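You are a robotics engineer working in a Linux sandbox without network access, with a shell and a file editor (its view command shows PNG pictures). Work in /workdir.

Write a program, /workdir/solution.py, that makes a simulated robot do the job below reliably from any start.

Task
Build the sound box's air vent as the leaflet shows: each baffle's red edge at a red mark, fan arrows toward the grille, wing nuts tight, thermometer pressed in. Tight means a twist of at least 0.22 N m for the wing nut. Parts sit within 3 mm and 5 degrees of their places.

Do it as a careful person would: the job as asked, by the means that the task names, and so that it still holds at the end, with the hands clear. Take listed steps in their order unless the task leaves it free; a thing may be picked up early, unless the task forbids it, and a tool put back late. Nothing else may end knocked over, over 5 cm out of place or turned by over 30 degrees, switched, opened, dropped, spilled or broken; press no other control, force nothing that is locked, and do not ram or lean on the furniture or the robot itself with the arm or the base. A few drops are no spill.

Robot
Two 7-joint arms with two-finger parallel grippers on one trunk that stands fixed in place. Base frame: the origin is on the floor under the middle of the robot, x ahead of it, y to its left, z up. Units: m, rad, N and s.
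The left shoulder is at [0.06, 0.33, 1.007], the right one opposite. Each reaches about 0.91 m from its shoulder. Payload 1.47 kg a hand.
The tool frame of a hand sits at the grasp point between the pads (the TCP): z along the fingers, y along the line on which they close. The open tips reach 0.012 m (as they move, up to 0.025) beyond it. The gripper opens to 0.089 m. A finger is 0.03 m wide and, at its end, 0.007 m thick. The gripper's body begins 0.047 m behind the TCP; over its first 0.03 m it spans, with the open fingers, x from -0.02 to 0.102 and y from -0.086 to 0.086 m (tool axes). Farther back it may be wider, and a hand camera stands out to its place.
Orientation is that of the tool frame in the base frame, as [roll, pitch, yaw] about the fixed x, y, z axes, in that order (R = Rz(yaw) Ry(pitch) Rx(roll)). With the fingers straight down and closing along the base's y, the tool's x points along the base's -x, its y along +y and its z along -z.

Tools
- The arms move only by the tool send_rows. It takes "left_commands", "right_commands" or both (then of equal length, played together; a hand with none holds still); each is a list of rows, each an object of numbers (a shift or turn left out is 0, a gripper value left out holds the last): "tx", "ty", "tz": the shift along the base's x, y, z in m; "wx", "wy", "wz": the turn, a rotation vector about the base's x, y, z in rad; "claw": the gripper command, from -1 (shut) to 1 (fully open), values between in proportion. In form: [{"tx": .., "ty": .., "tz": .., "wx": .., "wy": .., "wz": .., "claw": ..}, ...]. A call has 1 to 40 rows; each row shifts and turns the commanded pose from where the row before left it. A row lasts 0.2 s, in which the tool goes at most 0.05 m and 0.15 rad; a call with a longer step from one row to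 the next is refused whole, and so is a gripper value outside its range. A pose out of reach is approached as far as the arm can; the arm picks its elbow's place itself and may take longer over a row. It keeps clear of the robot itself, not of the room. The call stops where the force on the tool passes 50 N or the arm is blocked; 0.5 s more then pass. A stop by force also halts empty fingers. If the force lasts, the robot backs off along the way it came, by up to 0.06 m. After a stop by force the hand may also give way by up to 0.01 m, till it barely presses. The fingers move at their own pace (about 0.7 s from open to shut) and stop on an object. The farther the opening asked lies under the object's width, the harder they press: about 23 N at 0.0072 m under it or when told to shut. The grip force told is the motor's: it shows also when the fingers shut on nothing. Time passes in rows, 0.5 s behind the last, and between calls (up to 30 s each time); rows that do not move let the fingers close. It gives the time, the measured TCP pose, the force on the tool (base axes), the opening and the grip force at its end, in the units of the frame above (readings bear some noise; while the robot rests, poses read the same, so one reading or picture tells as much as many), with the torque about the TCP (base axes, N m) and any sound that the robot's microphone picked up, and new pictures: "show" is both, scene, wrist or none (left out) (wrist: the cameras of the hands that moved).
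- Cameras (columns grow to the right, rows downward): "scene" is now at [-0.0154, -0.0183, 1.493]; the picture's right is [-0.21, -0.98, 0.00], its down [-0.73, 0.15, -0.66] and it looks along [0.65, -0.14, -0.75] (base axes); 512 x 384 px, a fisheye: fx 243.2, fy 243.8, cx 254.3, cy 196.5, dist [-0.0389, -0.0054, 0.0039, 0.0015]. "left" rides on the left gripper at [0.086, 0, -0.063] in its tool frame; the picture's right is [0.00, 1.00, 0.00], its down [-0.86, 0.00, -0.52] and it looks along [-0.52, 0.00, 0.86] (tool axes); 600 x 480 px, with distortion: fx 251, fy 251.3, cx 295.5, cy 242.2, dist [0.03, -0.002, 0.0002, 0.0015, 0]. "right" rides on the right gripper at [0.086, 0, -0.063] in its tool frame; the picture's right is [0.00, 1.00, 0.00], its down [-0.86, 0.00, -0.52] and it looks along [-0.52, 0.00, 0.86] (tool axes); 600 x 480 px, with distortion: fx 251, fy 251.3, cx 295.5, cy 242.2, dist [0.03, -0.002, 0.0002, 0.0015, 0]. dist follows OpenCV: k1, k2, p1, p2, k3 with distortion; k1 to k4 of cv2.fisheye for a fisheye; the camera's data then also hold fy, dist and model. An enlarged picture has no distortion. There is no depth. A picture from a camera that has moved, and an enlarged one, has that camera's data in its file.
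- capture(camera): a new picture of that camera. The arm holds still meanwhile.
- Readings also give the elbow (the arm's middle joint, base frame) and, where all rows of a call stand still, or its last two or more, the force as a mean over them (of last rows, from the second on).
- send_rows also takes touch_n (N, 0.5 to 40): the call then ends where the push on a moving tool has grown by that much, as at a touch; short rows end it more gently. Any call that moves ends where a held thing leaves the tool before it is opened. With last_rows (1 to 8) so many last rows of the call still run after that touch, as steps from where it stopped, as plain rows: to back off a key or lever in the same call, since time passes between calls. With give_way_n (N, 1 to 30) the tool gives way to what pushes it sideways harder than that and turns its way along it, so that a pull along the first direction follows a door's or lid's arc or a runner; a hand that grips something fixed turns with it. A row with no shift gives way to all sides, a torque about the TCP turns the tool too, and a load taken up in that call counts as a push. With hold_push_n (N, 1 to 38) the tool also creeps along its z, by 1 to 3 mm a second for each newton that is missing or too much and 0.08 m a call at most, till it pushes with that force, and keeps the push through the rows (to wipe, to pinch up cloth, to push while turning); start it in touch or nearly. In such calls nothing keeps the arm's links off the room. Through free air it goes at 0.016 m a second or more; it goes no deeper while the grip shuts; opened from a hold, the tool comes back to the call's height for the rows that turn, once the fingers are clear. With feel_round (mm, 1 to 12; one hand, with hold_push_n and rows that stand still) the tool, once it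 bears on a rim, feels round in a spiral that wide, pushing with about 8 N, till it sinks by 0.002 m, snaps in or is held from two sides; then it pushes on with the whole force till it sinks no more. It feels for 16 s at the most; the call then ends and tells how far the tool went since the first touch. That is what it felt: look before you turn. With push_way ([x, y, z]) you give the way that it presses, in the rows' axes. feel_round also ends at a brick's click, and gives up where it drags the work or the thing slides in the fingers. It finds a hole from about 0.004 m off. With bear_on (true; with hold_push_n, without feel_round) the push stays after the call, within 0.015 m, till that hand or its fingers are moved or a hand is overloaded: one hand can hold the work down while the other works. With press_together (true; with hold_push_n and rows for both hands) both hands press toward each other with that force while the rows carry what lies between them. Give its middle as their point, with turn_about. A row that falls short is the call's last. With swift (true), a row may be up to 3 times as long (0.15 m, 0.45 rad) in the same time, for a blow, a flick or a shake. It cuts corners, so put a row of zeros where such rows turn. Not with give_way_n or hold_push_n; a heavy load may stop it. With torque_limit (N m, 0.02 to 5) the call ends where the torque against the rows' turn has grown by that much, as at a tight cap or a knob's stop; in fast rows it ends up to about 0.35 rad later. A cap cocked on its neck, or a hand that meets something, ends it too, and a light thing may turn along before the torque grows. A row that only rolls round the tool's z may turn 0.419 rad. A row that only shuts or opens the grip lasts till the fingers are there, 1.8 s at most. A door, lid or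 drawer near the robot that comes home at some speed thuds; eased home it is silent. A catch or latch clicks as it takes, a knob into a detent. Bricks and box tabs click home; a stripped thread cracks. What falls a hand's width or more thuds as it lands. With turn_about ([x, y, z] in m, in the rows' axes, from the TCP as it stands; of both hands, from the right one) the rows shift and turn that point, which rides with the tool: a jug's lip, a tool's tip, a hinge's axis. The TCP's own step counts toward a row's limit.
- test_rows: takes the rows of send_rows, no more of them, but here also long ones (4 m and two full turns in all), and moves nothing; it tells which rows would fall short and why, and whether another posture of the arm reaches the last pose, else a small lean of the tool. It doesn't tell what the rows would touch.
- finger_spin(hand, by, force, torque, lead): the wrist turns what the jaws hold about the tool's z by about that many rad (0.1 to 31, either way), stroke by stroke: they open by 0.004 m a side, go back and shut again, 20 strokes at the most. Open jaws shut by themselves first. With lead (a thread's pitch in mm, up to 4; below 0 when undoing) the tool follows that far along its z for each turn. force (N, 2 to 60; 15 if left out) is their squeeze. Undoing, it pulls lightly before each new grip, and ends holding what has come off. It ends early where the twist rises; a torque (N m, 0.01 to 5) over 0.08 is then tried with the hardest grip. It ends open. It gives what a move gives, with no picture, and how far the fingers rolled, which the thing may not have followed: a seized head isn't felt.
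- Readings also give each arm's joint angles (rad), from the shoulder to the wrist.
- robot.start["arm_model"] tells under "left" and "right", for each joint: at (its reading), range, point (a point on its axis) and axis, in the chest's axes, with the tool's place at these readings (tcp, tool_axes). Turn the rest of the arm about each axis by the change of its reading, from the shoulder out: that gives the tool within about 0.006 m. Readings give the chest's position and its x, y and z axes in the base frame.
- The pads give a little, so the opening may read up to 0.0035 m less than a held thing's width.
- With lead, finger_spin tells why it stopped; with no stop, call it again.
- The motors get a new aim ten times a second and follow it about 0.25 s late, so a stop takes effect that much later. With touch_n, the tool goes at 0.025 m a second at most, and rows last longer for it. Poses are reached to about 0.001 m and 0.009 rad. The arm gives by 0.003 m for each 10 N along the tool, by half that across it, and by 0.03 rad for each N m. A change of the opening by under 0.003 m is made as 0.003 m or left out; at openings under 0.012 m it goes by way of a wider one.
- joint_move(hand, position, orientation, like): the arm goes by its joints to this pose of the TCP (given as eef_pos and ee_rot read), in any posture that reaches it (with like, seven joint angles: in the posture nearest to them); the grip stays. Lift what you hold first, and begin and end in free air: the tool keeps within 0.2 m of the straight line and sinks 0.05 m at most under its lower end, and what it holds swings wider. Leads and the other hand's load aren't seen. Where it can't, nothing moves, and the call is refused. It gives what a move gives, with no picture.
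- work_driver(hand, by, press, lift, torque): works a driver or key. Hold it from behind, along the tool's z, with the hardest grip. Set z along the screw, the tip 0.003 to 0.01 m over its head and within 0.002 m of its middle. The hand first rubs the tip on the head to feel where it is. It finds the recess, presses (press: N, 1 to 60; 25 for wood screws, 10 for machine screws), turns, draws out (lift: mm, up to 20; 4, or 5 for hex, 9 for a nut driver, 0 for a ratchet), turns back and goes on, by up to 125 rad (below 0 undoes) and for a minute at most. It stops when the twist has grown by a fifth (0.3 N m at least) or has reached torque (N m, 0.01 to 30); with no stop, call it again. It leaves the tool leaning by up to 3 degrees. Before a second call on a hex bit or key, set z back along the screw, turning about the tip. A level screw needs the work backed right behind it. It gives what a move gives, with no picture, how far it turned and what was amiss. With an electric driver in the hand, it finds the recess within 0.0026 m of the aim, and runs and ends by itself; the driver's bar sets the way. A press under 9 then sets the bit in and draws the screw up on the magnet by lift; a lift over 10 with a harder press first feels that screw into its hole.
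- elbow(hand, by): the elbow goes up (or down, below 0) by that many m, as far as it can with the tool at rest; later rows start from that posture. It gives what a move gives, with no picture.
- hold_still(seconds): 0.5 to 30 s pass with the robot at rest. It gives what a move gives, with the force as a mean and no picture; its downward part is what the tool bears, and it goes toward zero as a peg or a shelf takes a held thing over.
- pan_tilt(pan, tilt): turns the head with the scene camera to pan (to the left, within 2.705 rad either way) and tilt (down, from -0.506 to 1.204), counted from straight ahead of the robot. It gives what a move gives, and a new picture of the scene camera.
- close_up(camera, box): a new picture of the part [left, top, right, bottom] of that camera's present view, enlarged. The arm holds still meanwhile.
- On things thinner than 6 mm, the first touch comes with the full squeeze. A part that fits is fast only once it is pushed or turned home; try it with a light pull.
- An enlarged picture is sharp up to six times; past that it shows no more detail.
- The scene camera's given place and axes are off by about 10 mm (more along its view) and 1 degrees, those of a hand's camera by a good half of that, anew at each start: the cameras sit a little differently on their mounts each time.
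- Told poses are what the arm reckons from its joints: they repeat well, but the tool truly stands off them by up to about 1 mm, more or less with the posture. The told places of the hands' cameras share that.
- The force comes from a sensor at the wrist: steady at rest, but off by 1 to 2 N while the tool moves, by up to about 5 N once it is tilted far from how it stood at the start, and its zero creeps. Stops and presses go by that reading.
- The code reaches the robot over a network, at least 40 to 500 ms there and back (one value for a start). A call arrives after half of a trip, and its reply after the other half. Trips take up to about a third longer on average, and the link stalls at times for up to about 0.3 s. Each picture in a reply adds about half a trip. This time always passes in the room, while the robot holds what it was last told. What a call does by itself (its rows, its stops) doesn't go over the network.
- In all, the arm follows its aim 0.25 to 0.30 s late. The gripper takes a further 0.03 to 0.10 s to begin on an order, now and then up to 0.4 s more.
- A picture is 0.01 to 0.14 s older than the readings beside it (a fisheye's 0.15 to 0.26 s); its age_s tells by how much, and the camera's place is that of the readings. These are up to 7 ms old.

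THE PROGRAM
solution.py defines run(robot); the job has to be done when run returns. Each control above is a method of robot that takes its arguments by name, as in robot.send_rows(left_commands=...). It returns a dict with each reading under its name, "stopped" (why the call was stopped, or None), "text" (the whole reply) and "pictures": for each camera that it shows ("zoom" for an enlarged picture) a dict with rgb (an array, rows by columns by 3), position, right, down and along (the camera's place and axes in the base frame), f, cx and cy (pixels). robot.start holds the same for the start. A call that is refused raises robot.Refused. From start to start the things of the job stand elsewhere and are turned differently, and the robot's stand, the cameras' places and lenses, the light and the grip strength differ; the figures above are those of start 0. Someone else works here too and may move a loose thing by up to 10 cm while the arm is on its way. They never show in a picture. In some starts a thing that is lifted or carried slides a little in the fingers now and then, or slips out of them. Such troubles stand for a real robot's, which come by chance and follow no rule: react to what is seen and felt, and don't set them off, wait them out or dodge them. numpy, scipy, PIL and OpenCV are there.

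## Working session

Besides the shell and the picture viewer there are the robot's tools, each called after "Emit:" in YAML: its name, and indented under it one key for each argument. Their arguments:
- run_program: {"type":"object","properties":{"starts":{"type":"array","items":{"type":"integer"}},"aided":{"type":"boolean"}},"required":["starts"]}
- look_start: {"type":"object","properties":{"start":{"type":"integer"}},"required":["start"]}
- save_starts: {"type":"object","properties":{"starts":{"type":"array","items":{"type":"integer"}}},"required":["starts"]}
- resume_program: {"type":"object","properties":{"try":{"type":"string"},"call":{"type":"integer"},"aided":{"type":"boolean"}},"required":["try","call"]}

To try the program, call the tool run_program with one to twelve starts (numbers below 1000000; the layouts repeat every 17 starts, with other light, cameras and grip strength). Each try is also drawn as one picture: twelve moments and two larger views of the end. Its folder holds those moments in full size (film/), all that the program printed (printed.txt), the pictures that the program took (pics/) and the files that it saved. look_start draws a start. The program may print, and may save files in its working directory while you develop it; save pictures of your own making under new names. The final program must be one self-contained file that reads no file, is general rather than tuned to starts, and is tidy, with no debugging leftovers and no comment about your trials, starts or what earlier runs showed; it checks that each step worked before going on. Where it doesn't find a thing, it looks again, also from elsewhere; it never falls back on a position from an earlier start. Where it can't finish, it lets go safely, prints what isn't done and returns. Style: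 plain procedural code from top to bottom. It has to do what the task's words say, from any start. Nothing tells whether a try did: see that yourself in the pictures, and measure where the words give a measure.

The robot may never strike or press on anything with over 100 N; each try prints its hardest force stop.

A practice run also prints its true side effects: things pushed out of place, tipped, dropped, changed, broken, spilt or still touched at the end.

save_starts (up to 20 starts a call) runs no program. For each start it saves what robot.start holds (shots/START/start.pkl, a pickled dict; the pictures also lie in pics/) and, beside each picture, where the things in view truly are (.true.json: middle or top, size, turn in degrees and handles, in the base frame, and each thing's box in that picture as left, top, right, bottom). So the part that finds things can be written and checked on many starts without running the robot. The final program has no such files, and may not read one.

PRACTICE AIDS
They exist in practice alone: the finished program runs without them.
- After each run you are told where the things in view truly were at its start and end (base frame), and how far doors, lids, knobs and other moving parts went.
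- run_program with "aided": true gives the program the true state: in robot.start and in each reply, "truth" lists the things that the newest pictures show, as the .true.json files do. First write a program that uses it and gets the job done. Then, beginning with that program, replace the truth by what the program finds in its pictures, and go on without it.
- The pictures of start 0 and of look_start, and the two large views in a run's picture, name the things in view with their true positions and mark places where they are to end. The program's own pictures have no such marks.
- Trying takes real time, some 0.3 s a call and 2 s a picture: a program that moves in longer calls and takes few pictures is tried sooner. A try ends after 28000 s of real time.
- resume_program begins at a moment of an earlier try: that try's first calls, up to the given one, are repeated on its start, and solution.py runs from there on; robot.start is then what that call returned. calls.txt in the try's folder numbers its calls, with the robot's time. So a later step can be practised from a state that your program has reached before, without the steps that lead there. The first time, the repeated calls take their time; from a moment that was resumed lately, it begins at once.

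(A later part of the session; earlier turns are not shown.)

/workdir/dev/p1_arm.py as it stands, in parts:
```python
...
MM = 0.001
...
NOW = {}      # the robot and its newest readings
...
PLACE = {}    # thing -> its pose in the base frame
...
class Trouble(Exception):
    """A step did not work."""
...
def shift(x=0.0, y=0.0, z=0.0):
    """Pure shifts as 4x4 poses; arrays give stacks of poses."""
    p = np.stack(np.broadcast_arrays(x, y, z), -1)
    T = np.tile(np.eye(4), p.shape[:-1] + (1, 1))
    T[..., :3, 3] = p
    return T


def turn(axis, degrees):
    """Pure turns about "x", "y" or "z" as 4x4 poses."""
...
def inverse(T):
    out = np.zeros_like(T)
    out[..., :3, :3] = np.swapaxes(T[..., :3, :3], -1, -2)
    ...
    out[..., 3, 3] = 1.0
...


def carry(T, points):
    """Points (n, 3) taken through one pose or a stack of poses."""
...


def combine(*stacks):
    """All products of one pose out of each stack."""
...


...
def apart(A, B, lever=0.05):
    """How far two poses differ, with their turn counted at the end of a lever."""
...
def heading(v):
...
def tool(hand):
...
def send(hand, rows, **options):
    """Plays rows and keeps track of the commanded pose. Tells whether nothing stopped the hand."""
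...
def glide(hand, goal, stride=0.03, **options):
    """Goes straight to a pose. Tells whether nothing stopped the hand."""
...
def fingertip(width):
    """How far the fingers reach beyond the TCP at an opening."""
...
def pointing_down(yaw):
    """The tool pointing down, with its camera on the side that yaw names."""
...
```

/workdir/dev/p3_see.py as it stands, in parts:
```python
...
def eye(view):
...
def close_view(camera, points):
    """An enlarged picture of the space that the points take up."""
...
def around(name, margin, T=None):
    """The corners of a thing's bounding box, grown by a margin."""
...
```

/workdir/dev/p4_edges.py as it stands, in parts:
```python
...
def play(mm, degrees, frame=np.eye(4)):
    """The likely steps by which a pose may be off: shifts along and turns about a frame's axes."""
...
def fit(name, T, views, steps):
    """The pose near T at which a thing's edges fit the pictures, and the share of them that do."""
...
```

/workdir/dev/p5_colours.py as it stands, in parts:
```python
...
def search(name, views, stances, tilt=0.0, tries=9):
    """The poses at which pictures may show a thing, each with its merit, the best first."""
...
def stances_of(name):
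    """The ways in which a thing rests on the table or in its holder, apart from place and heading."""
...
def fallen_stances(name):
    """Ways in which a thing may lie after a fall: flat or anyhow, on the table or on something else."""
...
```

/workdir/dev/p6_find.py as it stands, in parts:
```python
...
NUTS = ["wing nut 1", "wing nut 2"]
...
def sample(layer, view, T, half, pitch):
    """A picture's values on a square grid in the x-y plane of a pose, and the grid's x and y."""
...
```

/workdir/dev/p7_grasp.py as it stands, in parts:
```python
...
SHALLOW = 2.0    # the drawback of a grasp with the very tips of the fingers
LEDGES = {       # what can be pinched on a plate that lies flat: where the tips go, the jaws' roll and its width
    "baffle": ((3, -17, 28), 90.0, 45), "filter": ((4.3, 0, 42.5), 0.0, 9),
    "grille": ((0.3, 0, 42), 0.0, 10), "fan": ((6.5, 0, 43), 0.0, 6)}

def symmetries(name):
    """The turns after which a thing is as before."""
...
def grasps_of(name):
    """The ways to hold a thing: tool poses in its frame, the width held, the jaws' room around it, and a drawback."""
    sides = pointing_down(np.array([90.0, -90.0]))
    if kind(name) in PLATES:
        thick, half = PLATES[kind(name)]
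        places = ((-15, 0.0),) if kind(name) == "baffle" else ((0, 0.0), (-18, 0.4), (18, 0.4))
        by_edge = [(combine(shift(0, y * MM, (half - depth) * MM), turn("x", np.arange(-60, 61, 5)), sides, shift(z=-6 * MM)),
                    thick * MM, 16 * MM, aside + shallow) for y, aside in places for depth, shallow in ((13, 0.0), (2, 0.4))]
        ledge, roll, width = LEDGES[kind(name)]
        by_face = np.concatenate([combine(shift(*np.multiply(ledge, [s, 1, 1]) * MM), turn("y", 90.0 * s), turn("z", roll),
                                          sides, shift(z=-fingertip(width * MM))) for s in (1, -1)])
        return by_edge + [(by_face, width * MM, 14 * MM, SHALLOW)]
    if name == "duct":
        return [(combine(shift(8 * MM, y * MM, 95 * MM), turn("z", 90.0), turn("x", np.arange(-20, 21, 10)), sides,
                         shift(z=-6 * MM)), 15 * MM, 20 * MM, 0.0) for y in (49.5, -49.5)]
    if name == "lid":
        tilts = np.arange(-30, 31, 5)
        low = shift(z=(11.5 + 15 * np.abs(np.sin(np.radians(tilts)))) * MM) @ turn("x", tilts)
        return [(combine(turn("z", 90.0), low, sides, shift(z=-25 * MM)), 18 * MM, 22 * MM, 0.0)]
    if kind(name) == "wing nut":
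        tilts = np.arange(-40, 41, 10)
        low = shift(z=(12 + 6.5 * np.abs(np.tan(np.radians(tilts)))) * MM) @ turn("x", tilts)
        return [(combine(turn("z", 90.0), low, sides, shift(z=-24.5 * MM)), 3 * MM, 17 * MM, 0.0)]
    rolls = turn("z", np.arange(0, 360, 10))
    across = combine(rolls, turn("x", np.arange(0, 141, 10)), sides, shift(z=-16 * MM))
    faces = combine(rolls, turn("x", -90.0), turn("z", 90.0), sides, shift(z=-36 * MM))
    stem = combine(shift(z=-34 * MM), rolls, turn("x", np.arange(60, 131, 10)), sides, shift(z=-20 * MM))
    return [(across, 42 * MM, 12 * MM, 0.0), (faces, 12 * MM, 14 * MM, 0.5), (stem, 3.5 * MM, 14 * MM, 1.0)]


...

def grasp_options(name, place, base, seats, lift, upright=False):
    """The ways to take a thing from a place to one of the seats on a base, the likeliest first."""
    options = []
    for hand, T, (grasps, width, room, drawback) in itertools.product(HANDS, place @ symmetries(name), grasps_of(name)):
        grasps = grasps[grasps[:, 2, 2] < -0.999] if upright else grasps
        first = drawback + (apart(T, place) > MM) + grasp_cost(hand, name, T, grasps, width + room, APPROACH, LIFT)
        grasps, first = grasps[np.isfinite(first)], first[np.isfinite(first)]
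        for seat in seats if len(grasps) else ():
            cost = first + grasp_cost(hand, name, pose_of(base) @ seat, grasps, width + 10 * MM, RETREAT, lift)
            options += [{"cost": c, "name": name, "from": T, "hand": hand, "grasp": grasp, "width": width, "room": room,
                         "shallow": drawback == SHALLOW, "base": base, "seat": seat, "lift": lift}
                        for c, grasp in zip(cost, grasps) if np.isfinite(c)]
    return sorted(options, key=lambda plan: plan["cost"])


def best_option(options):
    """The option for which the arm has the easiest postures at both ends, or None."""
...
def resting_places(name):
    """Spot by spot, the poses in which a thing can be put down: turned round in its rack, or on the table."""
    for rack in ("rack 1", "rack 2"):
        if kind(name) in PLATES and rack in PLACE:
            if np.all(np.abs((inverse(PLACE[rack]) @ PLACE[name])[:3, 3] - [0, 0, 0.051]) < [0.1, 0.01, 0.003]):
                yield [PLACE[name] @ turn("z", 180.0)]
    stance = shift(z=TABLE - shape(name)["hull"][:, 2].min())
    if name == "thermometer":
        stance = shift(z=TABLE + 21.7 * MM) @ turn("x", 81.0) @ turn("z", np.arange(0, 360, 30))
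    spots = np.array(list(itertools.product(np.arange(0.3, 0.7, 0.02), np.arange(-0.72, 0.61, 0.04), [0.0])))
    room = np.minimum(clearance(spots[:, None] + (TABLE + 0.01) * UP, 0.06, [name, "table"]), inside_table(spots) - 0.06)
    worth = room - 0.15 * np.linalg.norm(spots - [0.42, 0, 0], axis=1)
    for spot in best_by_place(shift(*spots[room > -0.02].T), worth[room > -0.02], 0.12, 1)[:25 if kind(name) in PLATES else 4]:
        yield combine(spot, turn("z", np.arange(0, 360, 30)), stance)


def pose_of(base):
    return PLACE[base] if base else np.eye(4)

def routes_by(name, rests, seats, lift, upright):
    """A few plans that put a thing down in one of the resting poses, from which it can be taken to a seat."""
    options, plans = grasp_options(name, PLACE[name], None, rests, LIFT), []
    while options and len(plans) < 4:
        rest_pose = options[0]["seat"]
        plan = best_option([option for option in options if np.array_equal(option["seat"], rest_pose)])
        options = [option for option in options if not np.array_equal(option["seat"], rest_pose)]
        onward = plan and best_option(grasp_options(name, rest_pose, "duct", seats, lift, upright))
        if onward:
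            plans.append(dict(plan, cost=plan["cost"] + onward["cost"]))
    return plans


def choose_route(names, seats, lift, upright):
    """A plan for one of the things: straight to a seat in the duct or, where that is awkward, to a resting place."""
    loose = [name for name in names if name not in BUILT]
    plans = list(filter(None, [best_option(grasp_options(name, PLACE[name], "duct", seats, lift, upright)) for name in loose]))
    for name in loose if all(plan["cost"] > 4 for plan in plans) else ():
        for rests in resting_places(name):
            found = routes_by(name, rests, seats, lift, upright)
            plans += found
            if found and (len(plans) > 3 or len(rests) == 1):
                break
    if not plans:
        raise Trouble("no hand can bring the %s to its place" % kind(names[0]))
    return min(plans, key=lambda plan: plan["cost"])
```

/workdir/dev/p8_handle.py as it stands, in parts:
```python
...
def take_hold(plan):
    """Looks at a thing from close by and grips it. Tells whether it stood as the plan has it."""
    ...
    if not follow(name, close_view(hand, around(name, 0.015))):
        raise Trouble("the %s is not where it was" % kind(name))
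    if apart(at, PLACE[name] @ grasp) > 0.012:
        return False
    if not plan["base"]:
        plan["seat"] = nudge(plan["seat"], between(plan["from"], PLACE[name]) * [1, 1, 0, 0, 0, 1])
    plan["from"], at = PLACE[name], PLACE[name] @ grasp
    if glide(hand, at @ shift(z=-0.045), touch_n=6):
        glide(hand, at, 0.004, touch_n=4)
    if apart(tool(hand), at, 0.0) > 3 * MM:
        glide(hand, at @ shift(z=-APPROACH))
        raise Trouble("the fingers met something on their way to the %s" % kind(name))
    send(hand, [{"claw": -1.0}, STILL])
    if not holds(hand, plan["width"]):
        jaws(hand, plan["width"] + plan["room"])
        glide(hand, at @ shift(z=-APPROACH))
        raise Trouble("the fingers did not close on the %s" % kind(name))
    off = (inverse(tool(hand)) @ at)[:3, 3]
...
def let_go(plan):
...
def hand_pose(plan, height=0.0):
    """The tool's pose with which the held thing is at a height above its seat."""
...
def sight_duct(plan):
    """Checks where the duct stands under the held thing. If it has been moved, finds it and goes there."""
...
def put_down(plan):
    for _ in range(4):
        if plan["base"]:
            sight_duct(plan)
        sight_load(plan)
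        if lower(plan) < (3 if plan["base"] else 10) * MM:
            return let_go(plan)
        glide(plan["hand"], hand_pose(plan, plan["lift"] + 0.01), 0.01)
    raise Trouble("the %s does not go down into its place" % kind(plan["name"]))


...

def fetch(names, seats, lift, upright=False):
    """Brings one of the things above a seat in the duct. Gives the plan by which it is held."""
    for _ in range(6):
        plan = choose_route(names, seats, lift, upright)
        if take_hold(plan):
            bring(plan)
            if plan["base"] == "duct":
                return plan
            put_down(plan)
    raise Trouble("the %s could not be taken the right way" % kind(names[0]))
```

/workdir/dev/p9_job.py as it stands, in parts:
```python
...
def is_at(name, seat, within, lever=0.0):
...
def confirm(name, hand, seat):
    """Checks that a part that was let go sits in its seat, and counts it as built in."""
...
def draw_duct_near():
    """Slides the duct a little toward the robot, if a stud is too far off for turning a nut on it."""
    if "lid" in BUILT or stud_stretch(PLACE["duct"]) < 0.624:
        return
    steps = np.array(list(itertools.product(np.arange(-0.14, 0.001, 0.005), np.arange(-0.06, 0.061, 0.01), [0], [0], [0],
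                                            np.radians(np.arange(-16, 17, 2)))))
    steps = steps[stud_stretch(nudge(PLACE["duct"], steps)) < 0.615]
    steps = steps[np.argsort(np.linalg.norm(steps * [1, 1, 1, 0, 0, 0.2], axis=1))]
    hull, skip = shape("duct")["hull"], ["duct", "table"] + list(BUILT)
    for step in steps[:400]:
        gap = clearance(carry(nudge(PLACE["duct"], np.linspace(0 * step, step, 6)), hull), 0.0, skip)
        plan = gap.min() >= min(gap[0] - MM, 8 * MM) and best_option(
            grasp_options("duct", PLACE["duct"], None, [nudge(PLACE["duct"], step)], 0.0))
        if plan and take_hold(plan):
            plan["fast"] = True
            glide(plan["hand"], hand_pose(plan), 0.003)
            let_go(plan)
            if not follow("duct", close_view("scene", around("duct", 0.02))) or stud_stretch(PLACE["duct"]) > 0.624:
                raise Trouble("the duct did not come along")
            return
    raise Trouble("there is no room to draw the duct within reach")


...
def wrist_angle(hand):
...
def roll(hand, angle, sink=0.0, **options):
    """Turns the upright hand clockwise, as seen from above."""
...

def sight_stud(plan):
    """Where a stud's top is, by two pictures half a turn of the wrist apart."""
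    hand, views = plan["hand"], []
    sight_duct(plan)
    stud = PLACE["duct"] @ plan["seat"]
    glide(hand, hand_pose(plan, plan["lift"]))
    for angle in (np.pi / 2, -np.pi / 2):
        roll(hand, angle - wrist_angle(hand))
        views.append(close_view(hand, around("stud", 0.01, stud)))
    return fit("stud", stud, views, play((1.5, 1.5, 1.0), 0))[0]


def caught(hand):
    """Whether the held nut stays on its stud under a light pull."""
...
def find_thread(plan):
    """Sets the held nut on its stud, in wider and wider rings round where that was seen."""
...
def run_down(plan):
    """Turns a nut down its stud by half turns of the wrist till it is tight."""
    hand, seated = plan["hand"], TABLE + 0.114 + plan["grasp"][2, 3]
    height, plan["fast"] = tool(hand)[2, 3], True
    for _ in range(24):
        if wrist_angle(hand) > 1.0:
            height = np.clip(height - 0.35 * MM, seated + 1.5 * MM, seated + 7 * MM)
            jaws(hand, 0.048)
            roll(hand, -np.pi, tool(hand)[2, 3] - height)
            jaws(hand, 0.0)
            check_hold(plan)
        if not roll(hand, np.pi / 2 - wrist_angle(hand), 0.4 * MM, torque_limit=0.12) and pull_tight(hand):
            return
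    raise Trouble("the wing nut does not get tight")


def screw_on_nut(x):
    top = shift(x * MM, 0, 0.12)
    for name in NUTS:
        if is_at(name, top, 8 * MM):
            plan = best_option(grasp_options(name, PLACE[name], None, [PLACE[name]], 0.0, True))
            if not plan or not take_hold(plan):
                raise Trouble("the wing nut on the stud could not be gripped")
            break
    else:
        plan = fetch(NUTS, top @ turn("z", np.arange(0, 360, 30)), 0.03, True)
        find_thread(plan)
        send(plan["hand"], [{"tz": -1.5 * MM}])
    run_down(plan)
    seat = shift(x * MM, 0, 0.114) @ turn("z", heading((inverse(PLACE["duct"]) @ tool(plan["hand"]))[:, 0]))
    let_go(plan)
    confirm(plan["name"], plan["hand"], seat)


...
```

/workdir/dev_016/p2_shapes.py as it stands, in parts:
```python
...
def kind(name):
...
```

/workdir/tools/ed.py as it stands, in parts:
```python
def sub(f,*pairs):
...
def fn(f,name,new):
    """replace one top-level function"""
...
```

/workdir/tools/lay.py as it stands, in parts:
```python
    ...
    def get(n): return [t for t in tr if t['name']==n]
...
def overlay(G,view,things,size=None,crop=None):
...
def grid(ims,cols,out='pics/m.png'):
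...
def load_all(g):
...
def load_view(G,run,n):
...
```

```bash
cd /workdir
grep "SEARCH wing" runs/018_start4[379]/log.txt | cut -c1-200 | head; cat > /tmp/a.py <<'E'
import sys;sys.path.insert(0,'tools')
from lay import *
G=load_all(globals())
load_view(G,'018_start43',375);T=PLACE['wing nut 1'].copy()
ims=[]
for n in (363,369):
    v=load_view(G,'018_start43',n)
    s=np.sign(carry(inverse(T),eye(v)[None,:3,3])[0,1])
    T2=fit('wing nut',T,[v],play(1,1))[0]
    im,x,y=sample(v['rgb'],v,T2@shift(0,.0015*s,.010)@turn('x',-90.),22,0.08)
    im=np.clip(im,0,255).astype(np.uint8)[:,:,::-1].copy()
    for k in range(-20,21,5):
        for j in range(-20,21,5): cv2.circle(im,(int((k+22)/.08),int((j+22)/.08)),2,(0,255,255) if k or j else (0,0,255),-1)
    ims.append(im)
grid(ims,2)
E
python3 /tmp/a.py
```

```text
runs/018_start43/log.txt:[68 135] SEARCH wing nut 1 [62, 65, 68] ['0.89', '0.89', '0.88'] (747.5 -301.8 787.7 | 0.0 -0.0 177.6) ERR(-0.5 0.2 -1.8 yaw -0 tilt 0/0) 9.6s
runs/018_start43/log.txt:[81 154] SEARCH wing nut 2 [74, 78, 81] ['0.84', '0.84', '0.51'] (749.8 -246.9 788.2 | -0.1 0.0 -2.5) ERR(-1.1 0.2 -1.3 yaw -1 tilt 0/0) 4.6s
runs/018_start43/log.txt:[369 646] SEARCH wing nut 1 [363, 366, 369] ['0.89', '0.89', '0.89'] (747.8 -303.1 787.9 | -0.0 0.0 -2.6) ERR(-0.2 -1.1 -1.6 yaw 0 tilt 0/0) 4.0s
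runs/018_start43/log.txt:[487 835] SEARCH wing nut 2 [481, 484, 487] ['0.97', '0.97', '0.39'] (750.6 -247.3 787.9 | 0.0 0.0 -174.8) ERR(-0.4 0.7 -1.6 yaw 0 tilt 0/0) 4.4s
runs/018_start47/log.txt:[63 150] SEARCH wing nut 1 [57, 60, 63] ['0.93', '0.93', '0.92'] (652.2 -466.4 789.4 | 0.0 -0.0 178.3) ERR(0.2 -0.4 -0.1 yaw -1 tilt 0/0) 9.9s
runs/018_start47/log.txt:[75 170] SEARCH wing nut 2 [69, 72, 75] ['0.89', '0.89', '0.89'] (653.8 -411.6 789.9 | -0.0 0.0 -1.8) ERR(0.8 -0.6 0.4 yaw -1 tilt 0/0) 4.9s
runs/018_start49/log.txt:[65 158] SEARCH wing nut 1 [59, 62, 65] ['0.80', '0.80', '0.80'] (588.5 -366.0 786.5 | 0.1 -0.0 -173.5) ERR(-1.5 1.1 -3.0 yaw 2 tilt 0/0) 11.4s
runs/018_start49/log.txt:[78 180] SEARCH wing nut 2 [71, 75, 78] ['0.74', '0.73', '0.28'] (595.0 -421.5 790.0 | -0.0 0.0 6.3) ERR(1.0 0.5 0.5 yaw 1 tilt 0/0) 4.4s
runs/018_start49/log.txt:[78 180] SEARCH wing nut 2 [71, 75, 78] ['0.74', '0.73', '0.48'] (594.9 -421.5 790.1 | -0.1 -0.3 -173.7) ERR(1.0 0.5 0.6 yaw 1 tilt 0/0) 8.6s
```

View /workdir/pics/m.png

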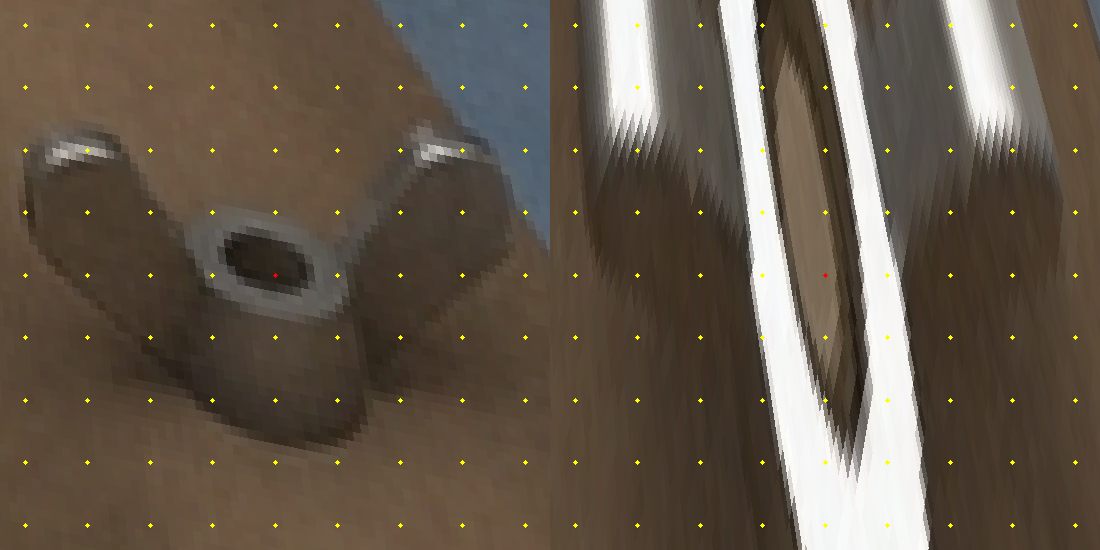

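```bash
cd /workdir; for f in runs/018_*/log.txt runs/016_*/log.txt; do awk '/STEP/{if(n)printf "%d ",n; n=0} /touch_n.: 2}/{n++} END{printf "| "}' $f; done; echo; cat > /tmp/e.py <<'E'
import sys;sys.path.insert(0,'tools')
from ed import *
sub('p7_grasp.py','''        tilts = np.arange(-40, 41, 10)
        low = shift(z=(12 + 6.5 * np.abs(np.tan(np.radians(tilts)))) * MM) @ turn("x", tilts)
        return [(combine(turn("z", 90.0), low, sides, shift(z=-24.5 * MM)), 3 * MM, 17 * MM, 0.0)]
''','''        tilts = np.arange(0, 31, 10)
        corner = shift(0, (9.5 + 6 * np.tan(np.radians(tilts))) * MM, 4 * MM) @ turn("x", tilts)
        by_wing = combine(turn("z", [90.0, -90.0]), corner, shift(y=15 * MM), sides, shift(z=-fingertip(3 * MM)))
        by_tips = combine(shift(z=12 * MM), turn("z", np.add.outer([0, 180], np.arange(-12, 13, 4))), turn("x", np.arange(75, 96, 4)),
                          turn("z", 90.0), sides, shift(z=2.5 * MM - fingertip(52 * MM)))
        return [(by_wing, 3 * MM, 17 * MM, 0.0), (by_tips, 38 * MM, 14 * MM, SHALLOW)]
''',
'def grasp_options(name, place, base, seats, lift, upright=False):','def grasp_options(name, place, base, seats, lift, ways=None):',
'symmetries(name), grasps_of(name)):','symmetries(name), ways or grasps_of(name)):',
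'if upright else grasps','if name in NUTS and base else grasps',
'def routes_by(name, rests, seats, lift, upright):','def routes_by(name, rests, seats, lift):',
'rest_pose, "duct", seats, lift, upright','rest_pose, "duct", seats, lift',
'def choose_route(names, seats, lift, upright):','def choose_route(names, seats, lift):',
'PLACE[name], "duct", seats, lift, upright','PLACE[name], "duct", seats, lift',
'found = routes_by(name, rests, seats, lift, upright)','found = routes_by(name, rests, seats, lift)',
'''        yield combine(spot, turn("z", np.arange(0, 360, 30)), stance)
''','''        yield combine(spot, turn("z", np.arange(0, 360, 30)), stance)
    for x, y in itertools.product((-0.12, 0.12), (0.025, -0.025)) if name in NUTS else ():
        yield combine(PLACE["duct"], shift(x, y, 0.114), turn("z", np.arange(0, 360, 30)))
''','turned round in its rack, or on the table.','turned round in its rack, on the table or on the lid.')
sub('p8_handle.py','def fetch(names, seats, lift, upright=False):','def fetch(names, seats, lift):','choose_route(names, seats, lift, upright)','choose_route(names, seats, lift)',
'(3 if plan["base"] else 10) * MM','(3 if plan["base"] else 14) * MM',
'''        glide(hand, at, 0.004, touch_n=4)
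    if apart(tool(hand), at, 0.0) > 3 * MM:''','''        glide(hand, at @ shift(z=1.5 * MM * plan["shallow"]), 0.004, touch_n=4)
    if apart(tool(hand), at, 0.0) > 3.5 * MM:''')
sub('p7_grasp.py','"baffle": ((3, -17, 28), 90.0, 45), "filter": ((4.3, 0, 42.5), 0.0, 9)','"baffle": ((4, -17, 28), 90.0, 45), "filter": ((5, 0, 42.5), 0.0, 9)',
'"grille": ((0.3, 0, 42), 0.0, 10), "fan": ((6.5, 0, 43), 0.0, 6)','"grille": ((1, 0, 42), 0.0, 10), "fan": ((7, 0, 43), 0.0, 6)')
fn('p9_job.py','sight_stud','''
def sight_stud(plan):
    """Where a stud's top is, by two pictures half a turn of the wrist apart."""
    sight_duct(plan)
    hand, stud, views = plan["hand"], PLACE["duct"] @ plan["seat"], []
    glide(hand, hand_pose(plan, plan["lift"]))
    first = wrist_angle(hand)
    for angle in (np.pi / 2, -np.pi / 2):
        roll(hand, angle - wrist_angle(hand))
        views.append(close_view(hand, around("stud", 0.01, stud)))
    roll(hand, first - wrist_angle(hand))
    return fit("stud", stud, views, play((1.5, 1.5, 1.0), 0))[0]
''')
fn('p9_job.py','screw_on_nut','''
def nut_seat(name, x, z):
    """A place on a stud, with the heading that a nut has now."""
    return shift(x * MM, 0, z * MM) @ turn("z", heading((inverse(PLACE["duct"]) @ PLACE[name])[:, 0]))


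def screw_on_nut(x):
    top = shift(x * MM, 0, 0.12)
    name = next((name for name in NUTS if is_at(name, top, 8 * MM)), None)
    if not name:
        plan = fetch(NUTS, top @ turn("z", np.arange(0, 360, 30)), 0.03)
        find_thread(plan)
        let_go(plan)
        name = plan["name"]
        PLACE[name] = PLACE["duct"] @ nut_seat(name, x, 119.5)
    both_wings = [(shift(z=36.5 * MM) @ pointing_down(np.array([0.0, 180.0])), 3 * MM, 17 * MM, 0.0)]
    plan = best_option(grasp_options(name, PLACE[name], None, [PLACE[name]], 0.0, both_wings))
    if not plan or not take_hold(plan):
        raise Trouble("the wing nut on the stud could not be gripped")
    run_down(plan)
    let_go(plan)
    confirm(name, plan["hand"], nut_seat(name, x, 114))
''')
sub('p9_job.py','''    height, plan["fast"] = tool(hand)[2, 3], True
''','''    plan["fast"] = True
    send(hand, [{"tz": -1.5 * MM}])
    height = tool(hand)[2, 3]
''')
E
python3 /tmp/e.py; tools/res.sh 018_start43 8 10
```

```text
| 1 1 | 1 1 | 2 1 | 1 1 | 1 1 | 1 | 1 1 | 1 1 | | | | 1 1 | 1 1 | 1 1 | | 1 1 | | 
runs/018_start43/step8_326.pkl
```

Emit:
resume_program:
  try: "runs/018_start43"
  call: 326
  aided: true

```text
start 43: the program ran to its end; ended at 929 s after 222 calls; force stops 0; side effects: none; picture: runs/020_start43/film.png
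truly, at the start (base frame, m): plywood duct middle [0.717, 0.014, 0.79], turned -87.0 degrees; green grille middle [0.632, -0.322, 0.781], turned -89.0 degrees; fan middle [0.53, -0.383, 0.776], turned 156.0 degrees; baffle board middle [0.731, 0.422, 0.781], turned -98.0 degrees; baffle board middle [0.723, 0.373, 0.781], turned -98.0 degrees; baffle board middle [0.716, 0.323, 0.781], turned -98.0 degrees; baffle board middle [0.709, 0.274, 0.781], turned -98.0 degrees; dust filter middle [0.631, -0.262, 0.781], turned -89.0 degrees; duct lid middle [0.549, 0.011, 0.746], turned -88.0 degrees; wing nut middle [0.751, -0.247, 0.799], turned -2.0 degrees; dial thermometer middle [0.714, -0.499, 0.742], turned 81.0 degrees; baffle holder middle [0.72, 0.348, 0.741], turned -98.0 degrees
truly, at the end (base frame, m): plywood duct middle [0.708, 0.013, 0.79], turned -89.0 degrees; baffle board middle [0.708, 0.069, 0.786], turned -89.0 degrees; baffle board middle [0.708, -0.075, 0.786], turned 91.0 degrees; baffle board middle [0.708, -0.027, 0.786], turned -89.0 degrees; baffle board middle [0.708, 0.021, 0.786], turned 91.0 degrees; dust filter middle [0.71, -0.122, 0.786], turned -89.0 degrees; duct lid middle [0.708, 0.014, 0.851], turned -89.0 degrees; wing nut middle [0.71, -0.174, 0.853], turned 150.0 degrees; dial thermometer middle [0.714, -0.499, 0.742], turned 81.0 degrees
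Trouble: the wing nut slipped out of the fingers
Trouble: no hand can bring the wing nut to its place
Trouble: no hand can bring the wing nut to its place
Trouble: no hand can bring the wing nut to its place
Trouble: no hand can bring the wing nut to its place
Trouble: no hand can bring the wing nut to its place
Trouble: no hand can bring the wing nut to its place
```

```bash
cd /workdir; grep -B9 -m1 "TROUBLE" runs/020_start43/log.txt | cut -c1-200; awk '/STEP 8/{n++} n==2' runs/020_start43/log.txt | head -60 | cut -c1-175 | grep -v "hold_\|joint"
```

```text
[334 594]   . hold_ r  (723.4 -301.0 875.7 | -179.9 0.2 -2.4) F [-0.1, 0.5, -0.1] M [-0.07, -0.03, 0.0] w 20.5 g 0.1  
[335 594] fit follow wing nut 1 [('r', 335)] share 0.97 d (-0.1 -0.2 0.0 | -0.0 0.0 -0.2) ERR(-0.6 0.0 -1.8 yaw -1 tilt 0/0)
[336 596]   . send_ r {'touch_n': 6} (722.7 -300.7 861.0 | -179.9 0.2 -2.4) F [0.1, 0.4, -0.2] M [-0.05, 0.0, 0.0] w 20.5 g 0.2  
[337 599]   . send_ r {'touch_n': 4} (722.8 -300.7 816.6 | -179.9 0.2 -2.4) F [-0.1, 0.1, -0.3] M [-0.01, -0.03, 0.01] w 20.5 g 0.1  
[338 601]   . send_ r  (722.8 -300.7 816.6 | -179.9 0.2 -2.4) F [-0.1, 0.2, -0.3] M [-0.02, -0.02, 0.01] w 3.2 g 25.0  
[339 603]   . send_ r {'touch_n': 12} (723.5 -300.6 846.2 | -179.9 0.2 -2.4) F [0.0, 0.4, -0.6] M [-0.06, -0.01, 0.0] w 3.2 g 25.0  
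[340 604]   . send_ r  (723.0 -300.5 866.6 | -179.9 0.2 -2.4) F [0.0, 0.4, -0.5] M [-0.06, -0.01, 0.01] w 0.0 g 22.6 STOP stopped in row 3 (right hand): the held thing left the tool 
[341 605]   . joint r  (683.2 -175.4 933.4 | 179.8 -0.1 0.4) F [-0.6, 0.5, -0.2] M [-0.07, -0.07, 0.01] w 0.0 g 23.0  
[342 606]   . hold_ r  (683.8 -175.2 934.0 | 179.9 0.0 0.4) F [-0.1, 0.4, -0.3] M [-0.06, -0.03, 0.0] w 0.0 g 22.6  
[342 606] TROUBLE the wing nut slipped out of the fingers
[394 687] STEP 8 screw_on_nut (-187,) real 405 cpu 34 MB 268
[394 687] PLAN wing nut 2 right to duct cost 0.8 grasp (-24.5 0.0 28.2 | 180.0 0.0 0.0) 0.1s
[397 697]   . send_ r  (706.9 -356.8 903.8 | -142.1 -20.7 -8.0) F [-0.9, -1.9, -0.8] M [0.3, -0.16, 0.06] w 20.5 g 0.1  
[400 700] fit follow wing nut 2 [('r', 400)] share 0.97 d (-0.1 0.1 0.0 | -0.0 0.0 -0.1) ERR(-1.3 0.2 -1.3 yaw -1 tilt 0/0)
[401 702]   . send_ r {'touch_n': 6} (724.7 -246.8 861.9 | 179.9 -0.1 -2.7) F [0.0, 0.4, -0.5] M [-0.06, 0.0, 0.02] w 20.5 g 0.0  
[402 706]   . send_ r {'touch_n': 4} (724.9 -246.4 816.3 | 179.9 -0.1 -2.7) F [-0.1, 0.2, -0.1] M [-0.04, -0.02, 0.01] w 20.5 g 0.1  
[403 707]   . send_ r  (724.9 -246.4 816.3 | 179.9 -0.1 -2.7) F [-0.1, 0.2, 0.0] M [-0.03, -0.01, 0.01] w 3.2 g 25.3  
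[404 709]   . send_ r {'touch_n': 12} (725.5 -246.7 846.9 | 179.9 -0.1 -2.7) F [0.0, 0.3, -0.1] M [-0.05, 0.0, 0.01] w 3.2 g 25.1  
[405 710]   . send_ r  (724.8 -246.4 867.4 | 179.9 -0.1 -2.7) F [0.0, 0.5, -0.4] M [-0.08, 0.0, 0.01] w 3.2 g 25.1  
[408 712] fit follow duct [('r', 408)] share 0.89 d (1.5 0.9 -0.1 | -0.1 -0.1 0.0) ERR(-0.3 1.2 0.1 yaw -1 tilt 0/0)
[409 714]   . send_ r  (684.4 -173.6 908.7 | -180.0 -0.2 0.4) F [0.2, 0.4, -0.2] M [-0.07, 0.02, 0.01] w 3.2 g 24.8  
[410 716]   . send_ r  (684.0 -173.3 907.9 | 179.8 -0.2 -75.0) F [-0.1, 0.5, -0.3] M [-0.08, -0.02, 0.01] w 3.2 g 25.0  
[412 719]   . send_ r  (684.8 -172.4 907.4 | -180.0 -0.1 99.9) F [0.0, 0.5, -0.4] M [-0.08, -0.02, 0.01] w 3.2 g 25.1  
[414 721]   . send_ r  (683.9 -172.9 907.9 | 179.9 -0.1 6.5) F [0.0, 0.7, -0.2] M [-0.11, -0.01, 0.01] w 3.2 g 25.3  
[414 721] fit sight_stud stud [('r', 411), ('r', 413)] share 0.99 d (0.5 -1.3 0.0 | 0.0 0.0 0.0) 
[415 723]   . send_ r {'touch_n': 4} (684.7 -176.3 881.4 | 179.9 -0.1 6.6) F [0.1, 0.4, -0.2] M [-0.06, 0.0, 0.02] w 3.2 g 25.0  
[416 725]   . send_ r {'touch_n': 3} (684.9 -176.8 876.5 | 179.9 0.0 6.6) F [-0.5, -0.3, -0.1] M [-0.05, 0.01, 0.0] w 3.2 g 25.2 STOP stopped in row 7 (right hand): the force 
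[417 727]   . send_ r {'touch_n': 2} (684.9 -176.8 876.5 | 179.9 0.0 6.6) F [0.0, 0.1, -0.6] M [-0.05, 0.02, 0.01] w 3.2 g 24.9 STOP stopped in row 3 (right hand): the force o
[418 728]   . send_ r  (684.9 -176.8 876.5 | 179.9 0.0 6.6) F [0.6, 0.5, -2.5] M [-0.04, 0.02, 0.01] w 3.2 g 25.6  
[419 729]   . send_ r  (684.9 -176.6 877.3 | 179.9 0.0 6.6) F [-0.2, 0.5, -0.3] M [-0.07, -0.04, 0.01] w 12.8 g 0.0  
[420 730]   . send_ r  (684.9 -176.4 917.5 | 179.9 0.0 6.6) F [0.0, 0.5, -0.4] M [-0.08, -0.01, 0.0] w 12.8 g 0.0  
[423 733]   . send_ r  (684.9 -176.5 917.4 | 179.9 0.0 6.6) F [0.0, 0.4, -0.5] M [-0.06, -0.01, 0.01] w 19.8 g 0.1  
[426 736] fit follow wing nut 2 [('r', 426)] share 0.91 d (1.6 -0.7 -0.0 | 0.1 0.0 0.4) ERR(0.5 0.6 0.2 yaw 1 tilt 0/0)
[427 737]   . send_ r {'touch_n': 6} (710.4 -173.9 930.9 | 179.9 0.0 7.1) F [0.1, 0.4, -0.1] M [-0.06, 0.0, 0.01] w 19.8 g 0.0  
[428 741]   . send_ r {'touch_n': 4} (710.5 -174.0 886.8 | 179.9 0.0 7.1) F [-0.1, 0.3, -0.3] M [-0.06, -0.02, 0.01] w 19.8 g 0.0  
[429 742]   . send_ r  (710.5 -173.9 886.9 | 179.9 0.0 7.2) F [-0.3, 0.7, -0.1] M [-0.1, -0.04, 0.05] w 3.2 g 25.6  
[430 743]   . send_ r  (710.5 -173.9 886.9 | 179.9 0.0 7.2) F [-1.4, 0.3, 2.6] M [-0.09, 0.03, 0.05] w 3.2 g 25.4  
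[431 744]   . send_ r {'torque_limit': 0.12} (710.3 -174.4 886.6 | 179.9 -0.1 -75.7) F [-1.7, -0.6, 2.5] M [-0.1, 0.03, 0.05] w 3.2 g 24.8  
[432 746]   . send_ r  (710.5 -173.4 884.9 | 180.0 -0.2 -75.8) F [-0.2, 0.6, 0.0] M [-0.1, -0.04, 0.01] w 48.3 g 0.0  
[433 748]   . send_ r  (710.4 -173.5 886.2 | 180.0 -0.3 104.3) F [-0.1, 0.4, -0.3] M [-0.06, -0.03, 0.01] w 48.3 g 0.0  
[434 749]   . send_ r  (710.3 -173.5 886.1 | 180.0 -0.3 104.3) F [-0.4, 0.2, -0.3] M [-0.06, -0.01, 0.03] w 3.2 g 25.8  
[435 752]   . send_ r {'torque_limit': 0.12} (710.3 -174.4 885.4 | -179.9 -0.2 -69.7) F [-1.0, -1.9, 0.0] M [-0.1, 0.0, 0.03] w 3.2 g 25.0  
[436 753]   . send_ r  (710.4 -173.6 885.5 | -179.8 -0.1 -69.3) F [0.0, 0.6, -0.2] M [-0.08, -0.02, 0.01] w 48.0 g 0.0  
[437 755]   . send_ r  (710.3 -173.2 886.0 | 180.0 -0.3 110.5) F [-0.2, 0.3, -0.4] M [-0.04, -0.04, 0.01] w 48.0 g 0.0  
[438 756]   . send_ r  (710.3 -173.3 886.0 | 180.0 -0.3 110.5) F [-0.4, 0.0, -0.4] M [-0.04, -0.03, 0.04] w 3.2 g 25.4  
[439 759]   . send_ r {'torque_limit': 0.12} (710.3 -174.1 885.3 | -180.0 -0.2 -69.6) F [-0.7, -1.9, -0.3] M [-0.11, 0.0, 0.03] w 3.2 g 25.6  
[440 760]   . send_ r  (710.1 -173.3 885.3 | -179.9 -0.1 -69.2) F [0.0, 0.5, -0.2] M [-0.07, -0.01, 0.01] w 48.0 g 0.1  
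[441 762]   . send_ r  (710.5 -173.3 886.5 | 179.9 -0.3 110.7) F [0.4, 0.6, -0.7] M [-0.09, 0.04, 0.01] w 48.0 g 0.1  
[442 764]   . send_ r  (710.8 -173.5 886.1 | -180.0 -0.3 110.8) F [-0.4, 0.2, -0.4] M [-0.08, 0.01, 0.05] w 3.2 g 25.6  
[443 766]   . send_ r {'torque_limit': 0.12} (710.1 -174.3 885.3 | -180.0 -0.3 -69.5) F [-1.1, -2.0, -0.1] M [-0.1, -0.03, 0.04] w 3.2 g 25.6  
[444 767]   . send_ r  (710.2 -173.5 885.2 | -179.9 -0.3 -69.0) F [-0.1, 0.7, -0.1] M [-0.1, -0.02, 0.02] w 48.3 g 0.1  
[445 770]   . send_ r  (709.9 -173.5 885.4 | -179.8 -0.2 110.8) F [-0.2, 0.7, -0.1] M [-0.11, -0.03, 0.02] w 48.3 g 0.0  
[446 771]   . send_ r  (710.0 -173.5 885.5 | -179.8 -0.2 110.7) F [-0.1, 0.6, -0.1] M [-0.1, -0.02, -0.02] w 3.2 g 25.5  
[447 774]   . send_ r {'torque_limit': 0.12} (710.3 -174.4 884.8 | 179.9 -0.1 -69.4) F [-0.9, -1.9, -0.4] M [-0.12, 0.0, 0.03] w 3.2 g 25.4  
[448 775]   . send_ r  (710.2 -173.4 884.2 | 179.9 0.0 -69.2) F [-0.2, 0.6, -0.1] M [-0.08, -0.03, 0.01] w 48.3 g 0.1  
[449 778]   . send_ r  (710.2 -173.7 885.7 | 180.0 0.0 111.1) F [-0.2, 0.3, -0.3] M [-0.05, -0.04, 0.01] w 48.3 g 0.0  
[450 779]   . send_ r  (710.2 -173.6 885.7 | 180.0 0.0 111.1) F [-0.3, 0.4, -0.4] M [-0.08, -0.06, 0.05] w 3.2 g 25.2  
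[451 781]   . send_ r {'torque_limit': 0.12} (710.4 -174.1 884.9 | 180.0 -0.1 -69.4) F [-1.3, -1.6, -0.4] M [-0.16, -0.04, 0.01] w 3.2 g 25.5  
[452 783]   . send_ r  (710.0 -173.5 884.0 | 180.0 -0.1 -69.4) F [-0.1, 0.6, -0.2] M [-0.09, -0.02, 0.02] w 48.0 g 0.1  
[453 785]   . send_ r  (710.3 -173.8 885.3 | 179.8 -0.3 110.6) F [-0.2, 0.3, -0.2] M [-0.04, -0.03, 0.01] w 48.0 g 0.0  
```

```bash
cd /workdir; grep "SEARCH wing" runs/020_start43/log.txt | cut -c1-200; cat > tools/look.py <<'E'
"""look.py run name n1,n2,n3 [crop]: redo the search of look_for, draw the best"""
import sys,time;sys.path.insert(0,'tools')
from lay import *
G=load_all(globals());run,name=sys.argv[1:3]
V=[load_view(G,run,int(n)) for n in sys.argv[3].split(',')];t=time.time()
print([(t['name'],t['centre'],t['yaw'],t['tilt']) for t in NOW.get('truth') or [] if kind(name) in t['name'] and 'holder' not in t['name']])
f=search(name,V,stances_of(name));print(['%.2f'%m for _,m in f],time.time()-t)
g=search(name,V,fallen_stances(name),12.0,15);print(['%.2f'%m for _,m in g],time.time()-t)
T,m=max(f+g,key=lambda i:i[1]);print(np.round(T,3))
grid([overlay(G,v,[(name,T)],500) for v in V]+[overlay(G,v,[(name,T)],500,float(sys.argv[4])) for v in V if len(sys.argv)>4],3)
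E
```

```text
[369 644] SEARCH wing nut 1 [363, 366, 369] ['0.25', '0.25', '0.24'] (706.7 -309.0 729.3 | -0.0 -0.0 -88.8) ERR(3.7 -1.0 3.8 yaw 2 tilt 0/112) 2.6s
[369 644] SEARCH wing nut 1 [363, 366, 369] ['0.32', '0.30', '0.30'] (708.3 -313.3 731.9 | 11.1 35.6 133.3) ERR(2.9 -0.1 4.4 yaw 44 tilt 37/112) 4.6s
[382 666] SEARCH wing nut 1 [375, 379, 382] ['0.32', '0.31', '0.28'] (706.0 -308.2 728.6 | -0.0 -0.0 141.2) ERR(3.0 -0.2 3.1 yaw 52 tilt 0/112) 3.4s
[382 666] SEARCH wing nut 1 [375, 379, 382] ['0.39', '0.34', '0.33'] (709.3 -305.9 727.0 | -23.3 4.6 127.4) ERR(2.9 0.3 0.7 yaw 38 tilt 24/112) 5.1s
[394 687] SEARCH wing nut 1 [388, 391, 394] ['0.19', '0.19', '0.18'] (898.6 -251.9 729.7 | 0.0 -0.0 -68.5) ERR(147.6 -4.9 -59.8 yaw -66 tilt 0/0) 2.7s
[394 687] SEARCH wing nut 1 [388, 391, 394] ['0.60', '0.55', '0.54'] (911.1 -235.8 722.8 | 30.8 5.7 -80.4) ERR(155.5 9.6 -68.1 yaw -78 tilt 31/0) 3.6s
```

```bash
cd /workdir; export OMP_NUM_THREADS=1; python3 tools/look.py 020_start43 "wing nut 1" 375,379,382 2.0; cp pics/m.png pics/m1.png;  python3 tools/look.py 020_start43 "wing nut 1" 388,391,394; python3 -c "
import cv2,numpy as np
cv2.imwrite('pics/m.png',np.vstack([cv2.imread('pics/m1.png'),cv2.imread('pics/m.png')]))"
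```

```text
[('wing nut', [0.751, -0.247, 0.799], -2.0, 0), ('wing nut', [0.703, -0.308, 0.735], 89.0, 112)]
['0.32', '0.31', '0.28', '0.27', '0.27', '0.11', '0.07', '0.06', '0.06'] 3.310312032699585
['0.39', '0.34', '0.33', '0.31', '0.30', '0.29', '0.28', '0.27', '0.26', '0.26', '0.24', '0.20', '0.12', '0.11', '0.08'] 7.991466283798218
[[-0.606 -0.71  -0.358  0.709]
 [ 0.791 -0.584 -0.181 -0.306]
 [-0.081 -0.394  0.916  0.727]
 [ 0.     0.     0.     1.   ]]
[('wing nut', [0.751, -0.247, 0.799], -2.0, 0), ('wing nut', [0.703, -0.308, 0.735], 89.0, 112)]
['0.19', '0.19', '0.18', '0.18', '0.15', '0.14', '0.14', '0.11', '0.06'] 2.8156564235687256
['0.60', '0.55', '0.54', '0.51', '0.48', '0.46', '0.40', '0.39', '0.26', '0.21', '0.20', '0.07', '0.03', '0.02', '0.00'] 6.379693269729614
[[ 0.166  0.855 -0.491  0.911]
 [-0.981  0.093 -0.17  -0.236]
 [-0.099  0.51   0.854  0.723]
 [ 0.     0.     0.     1.   ]]
```

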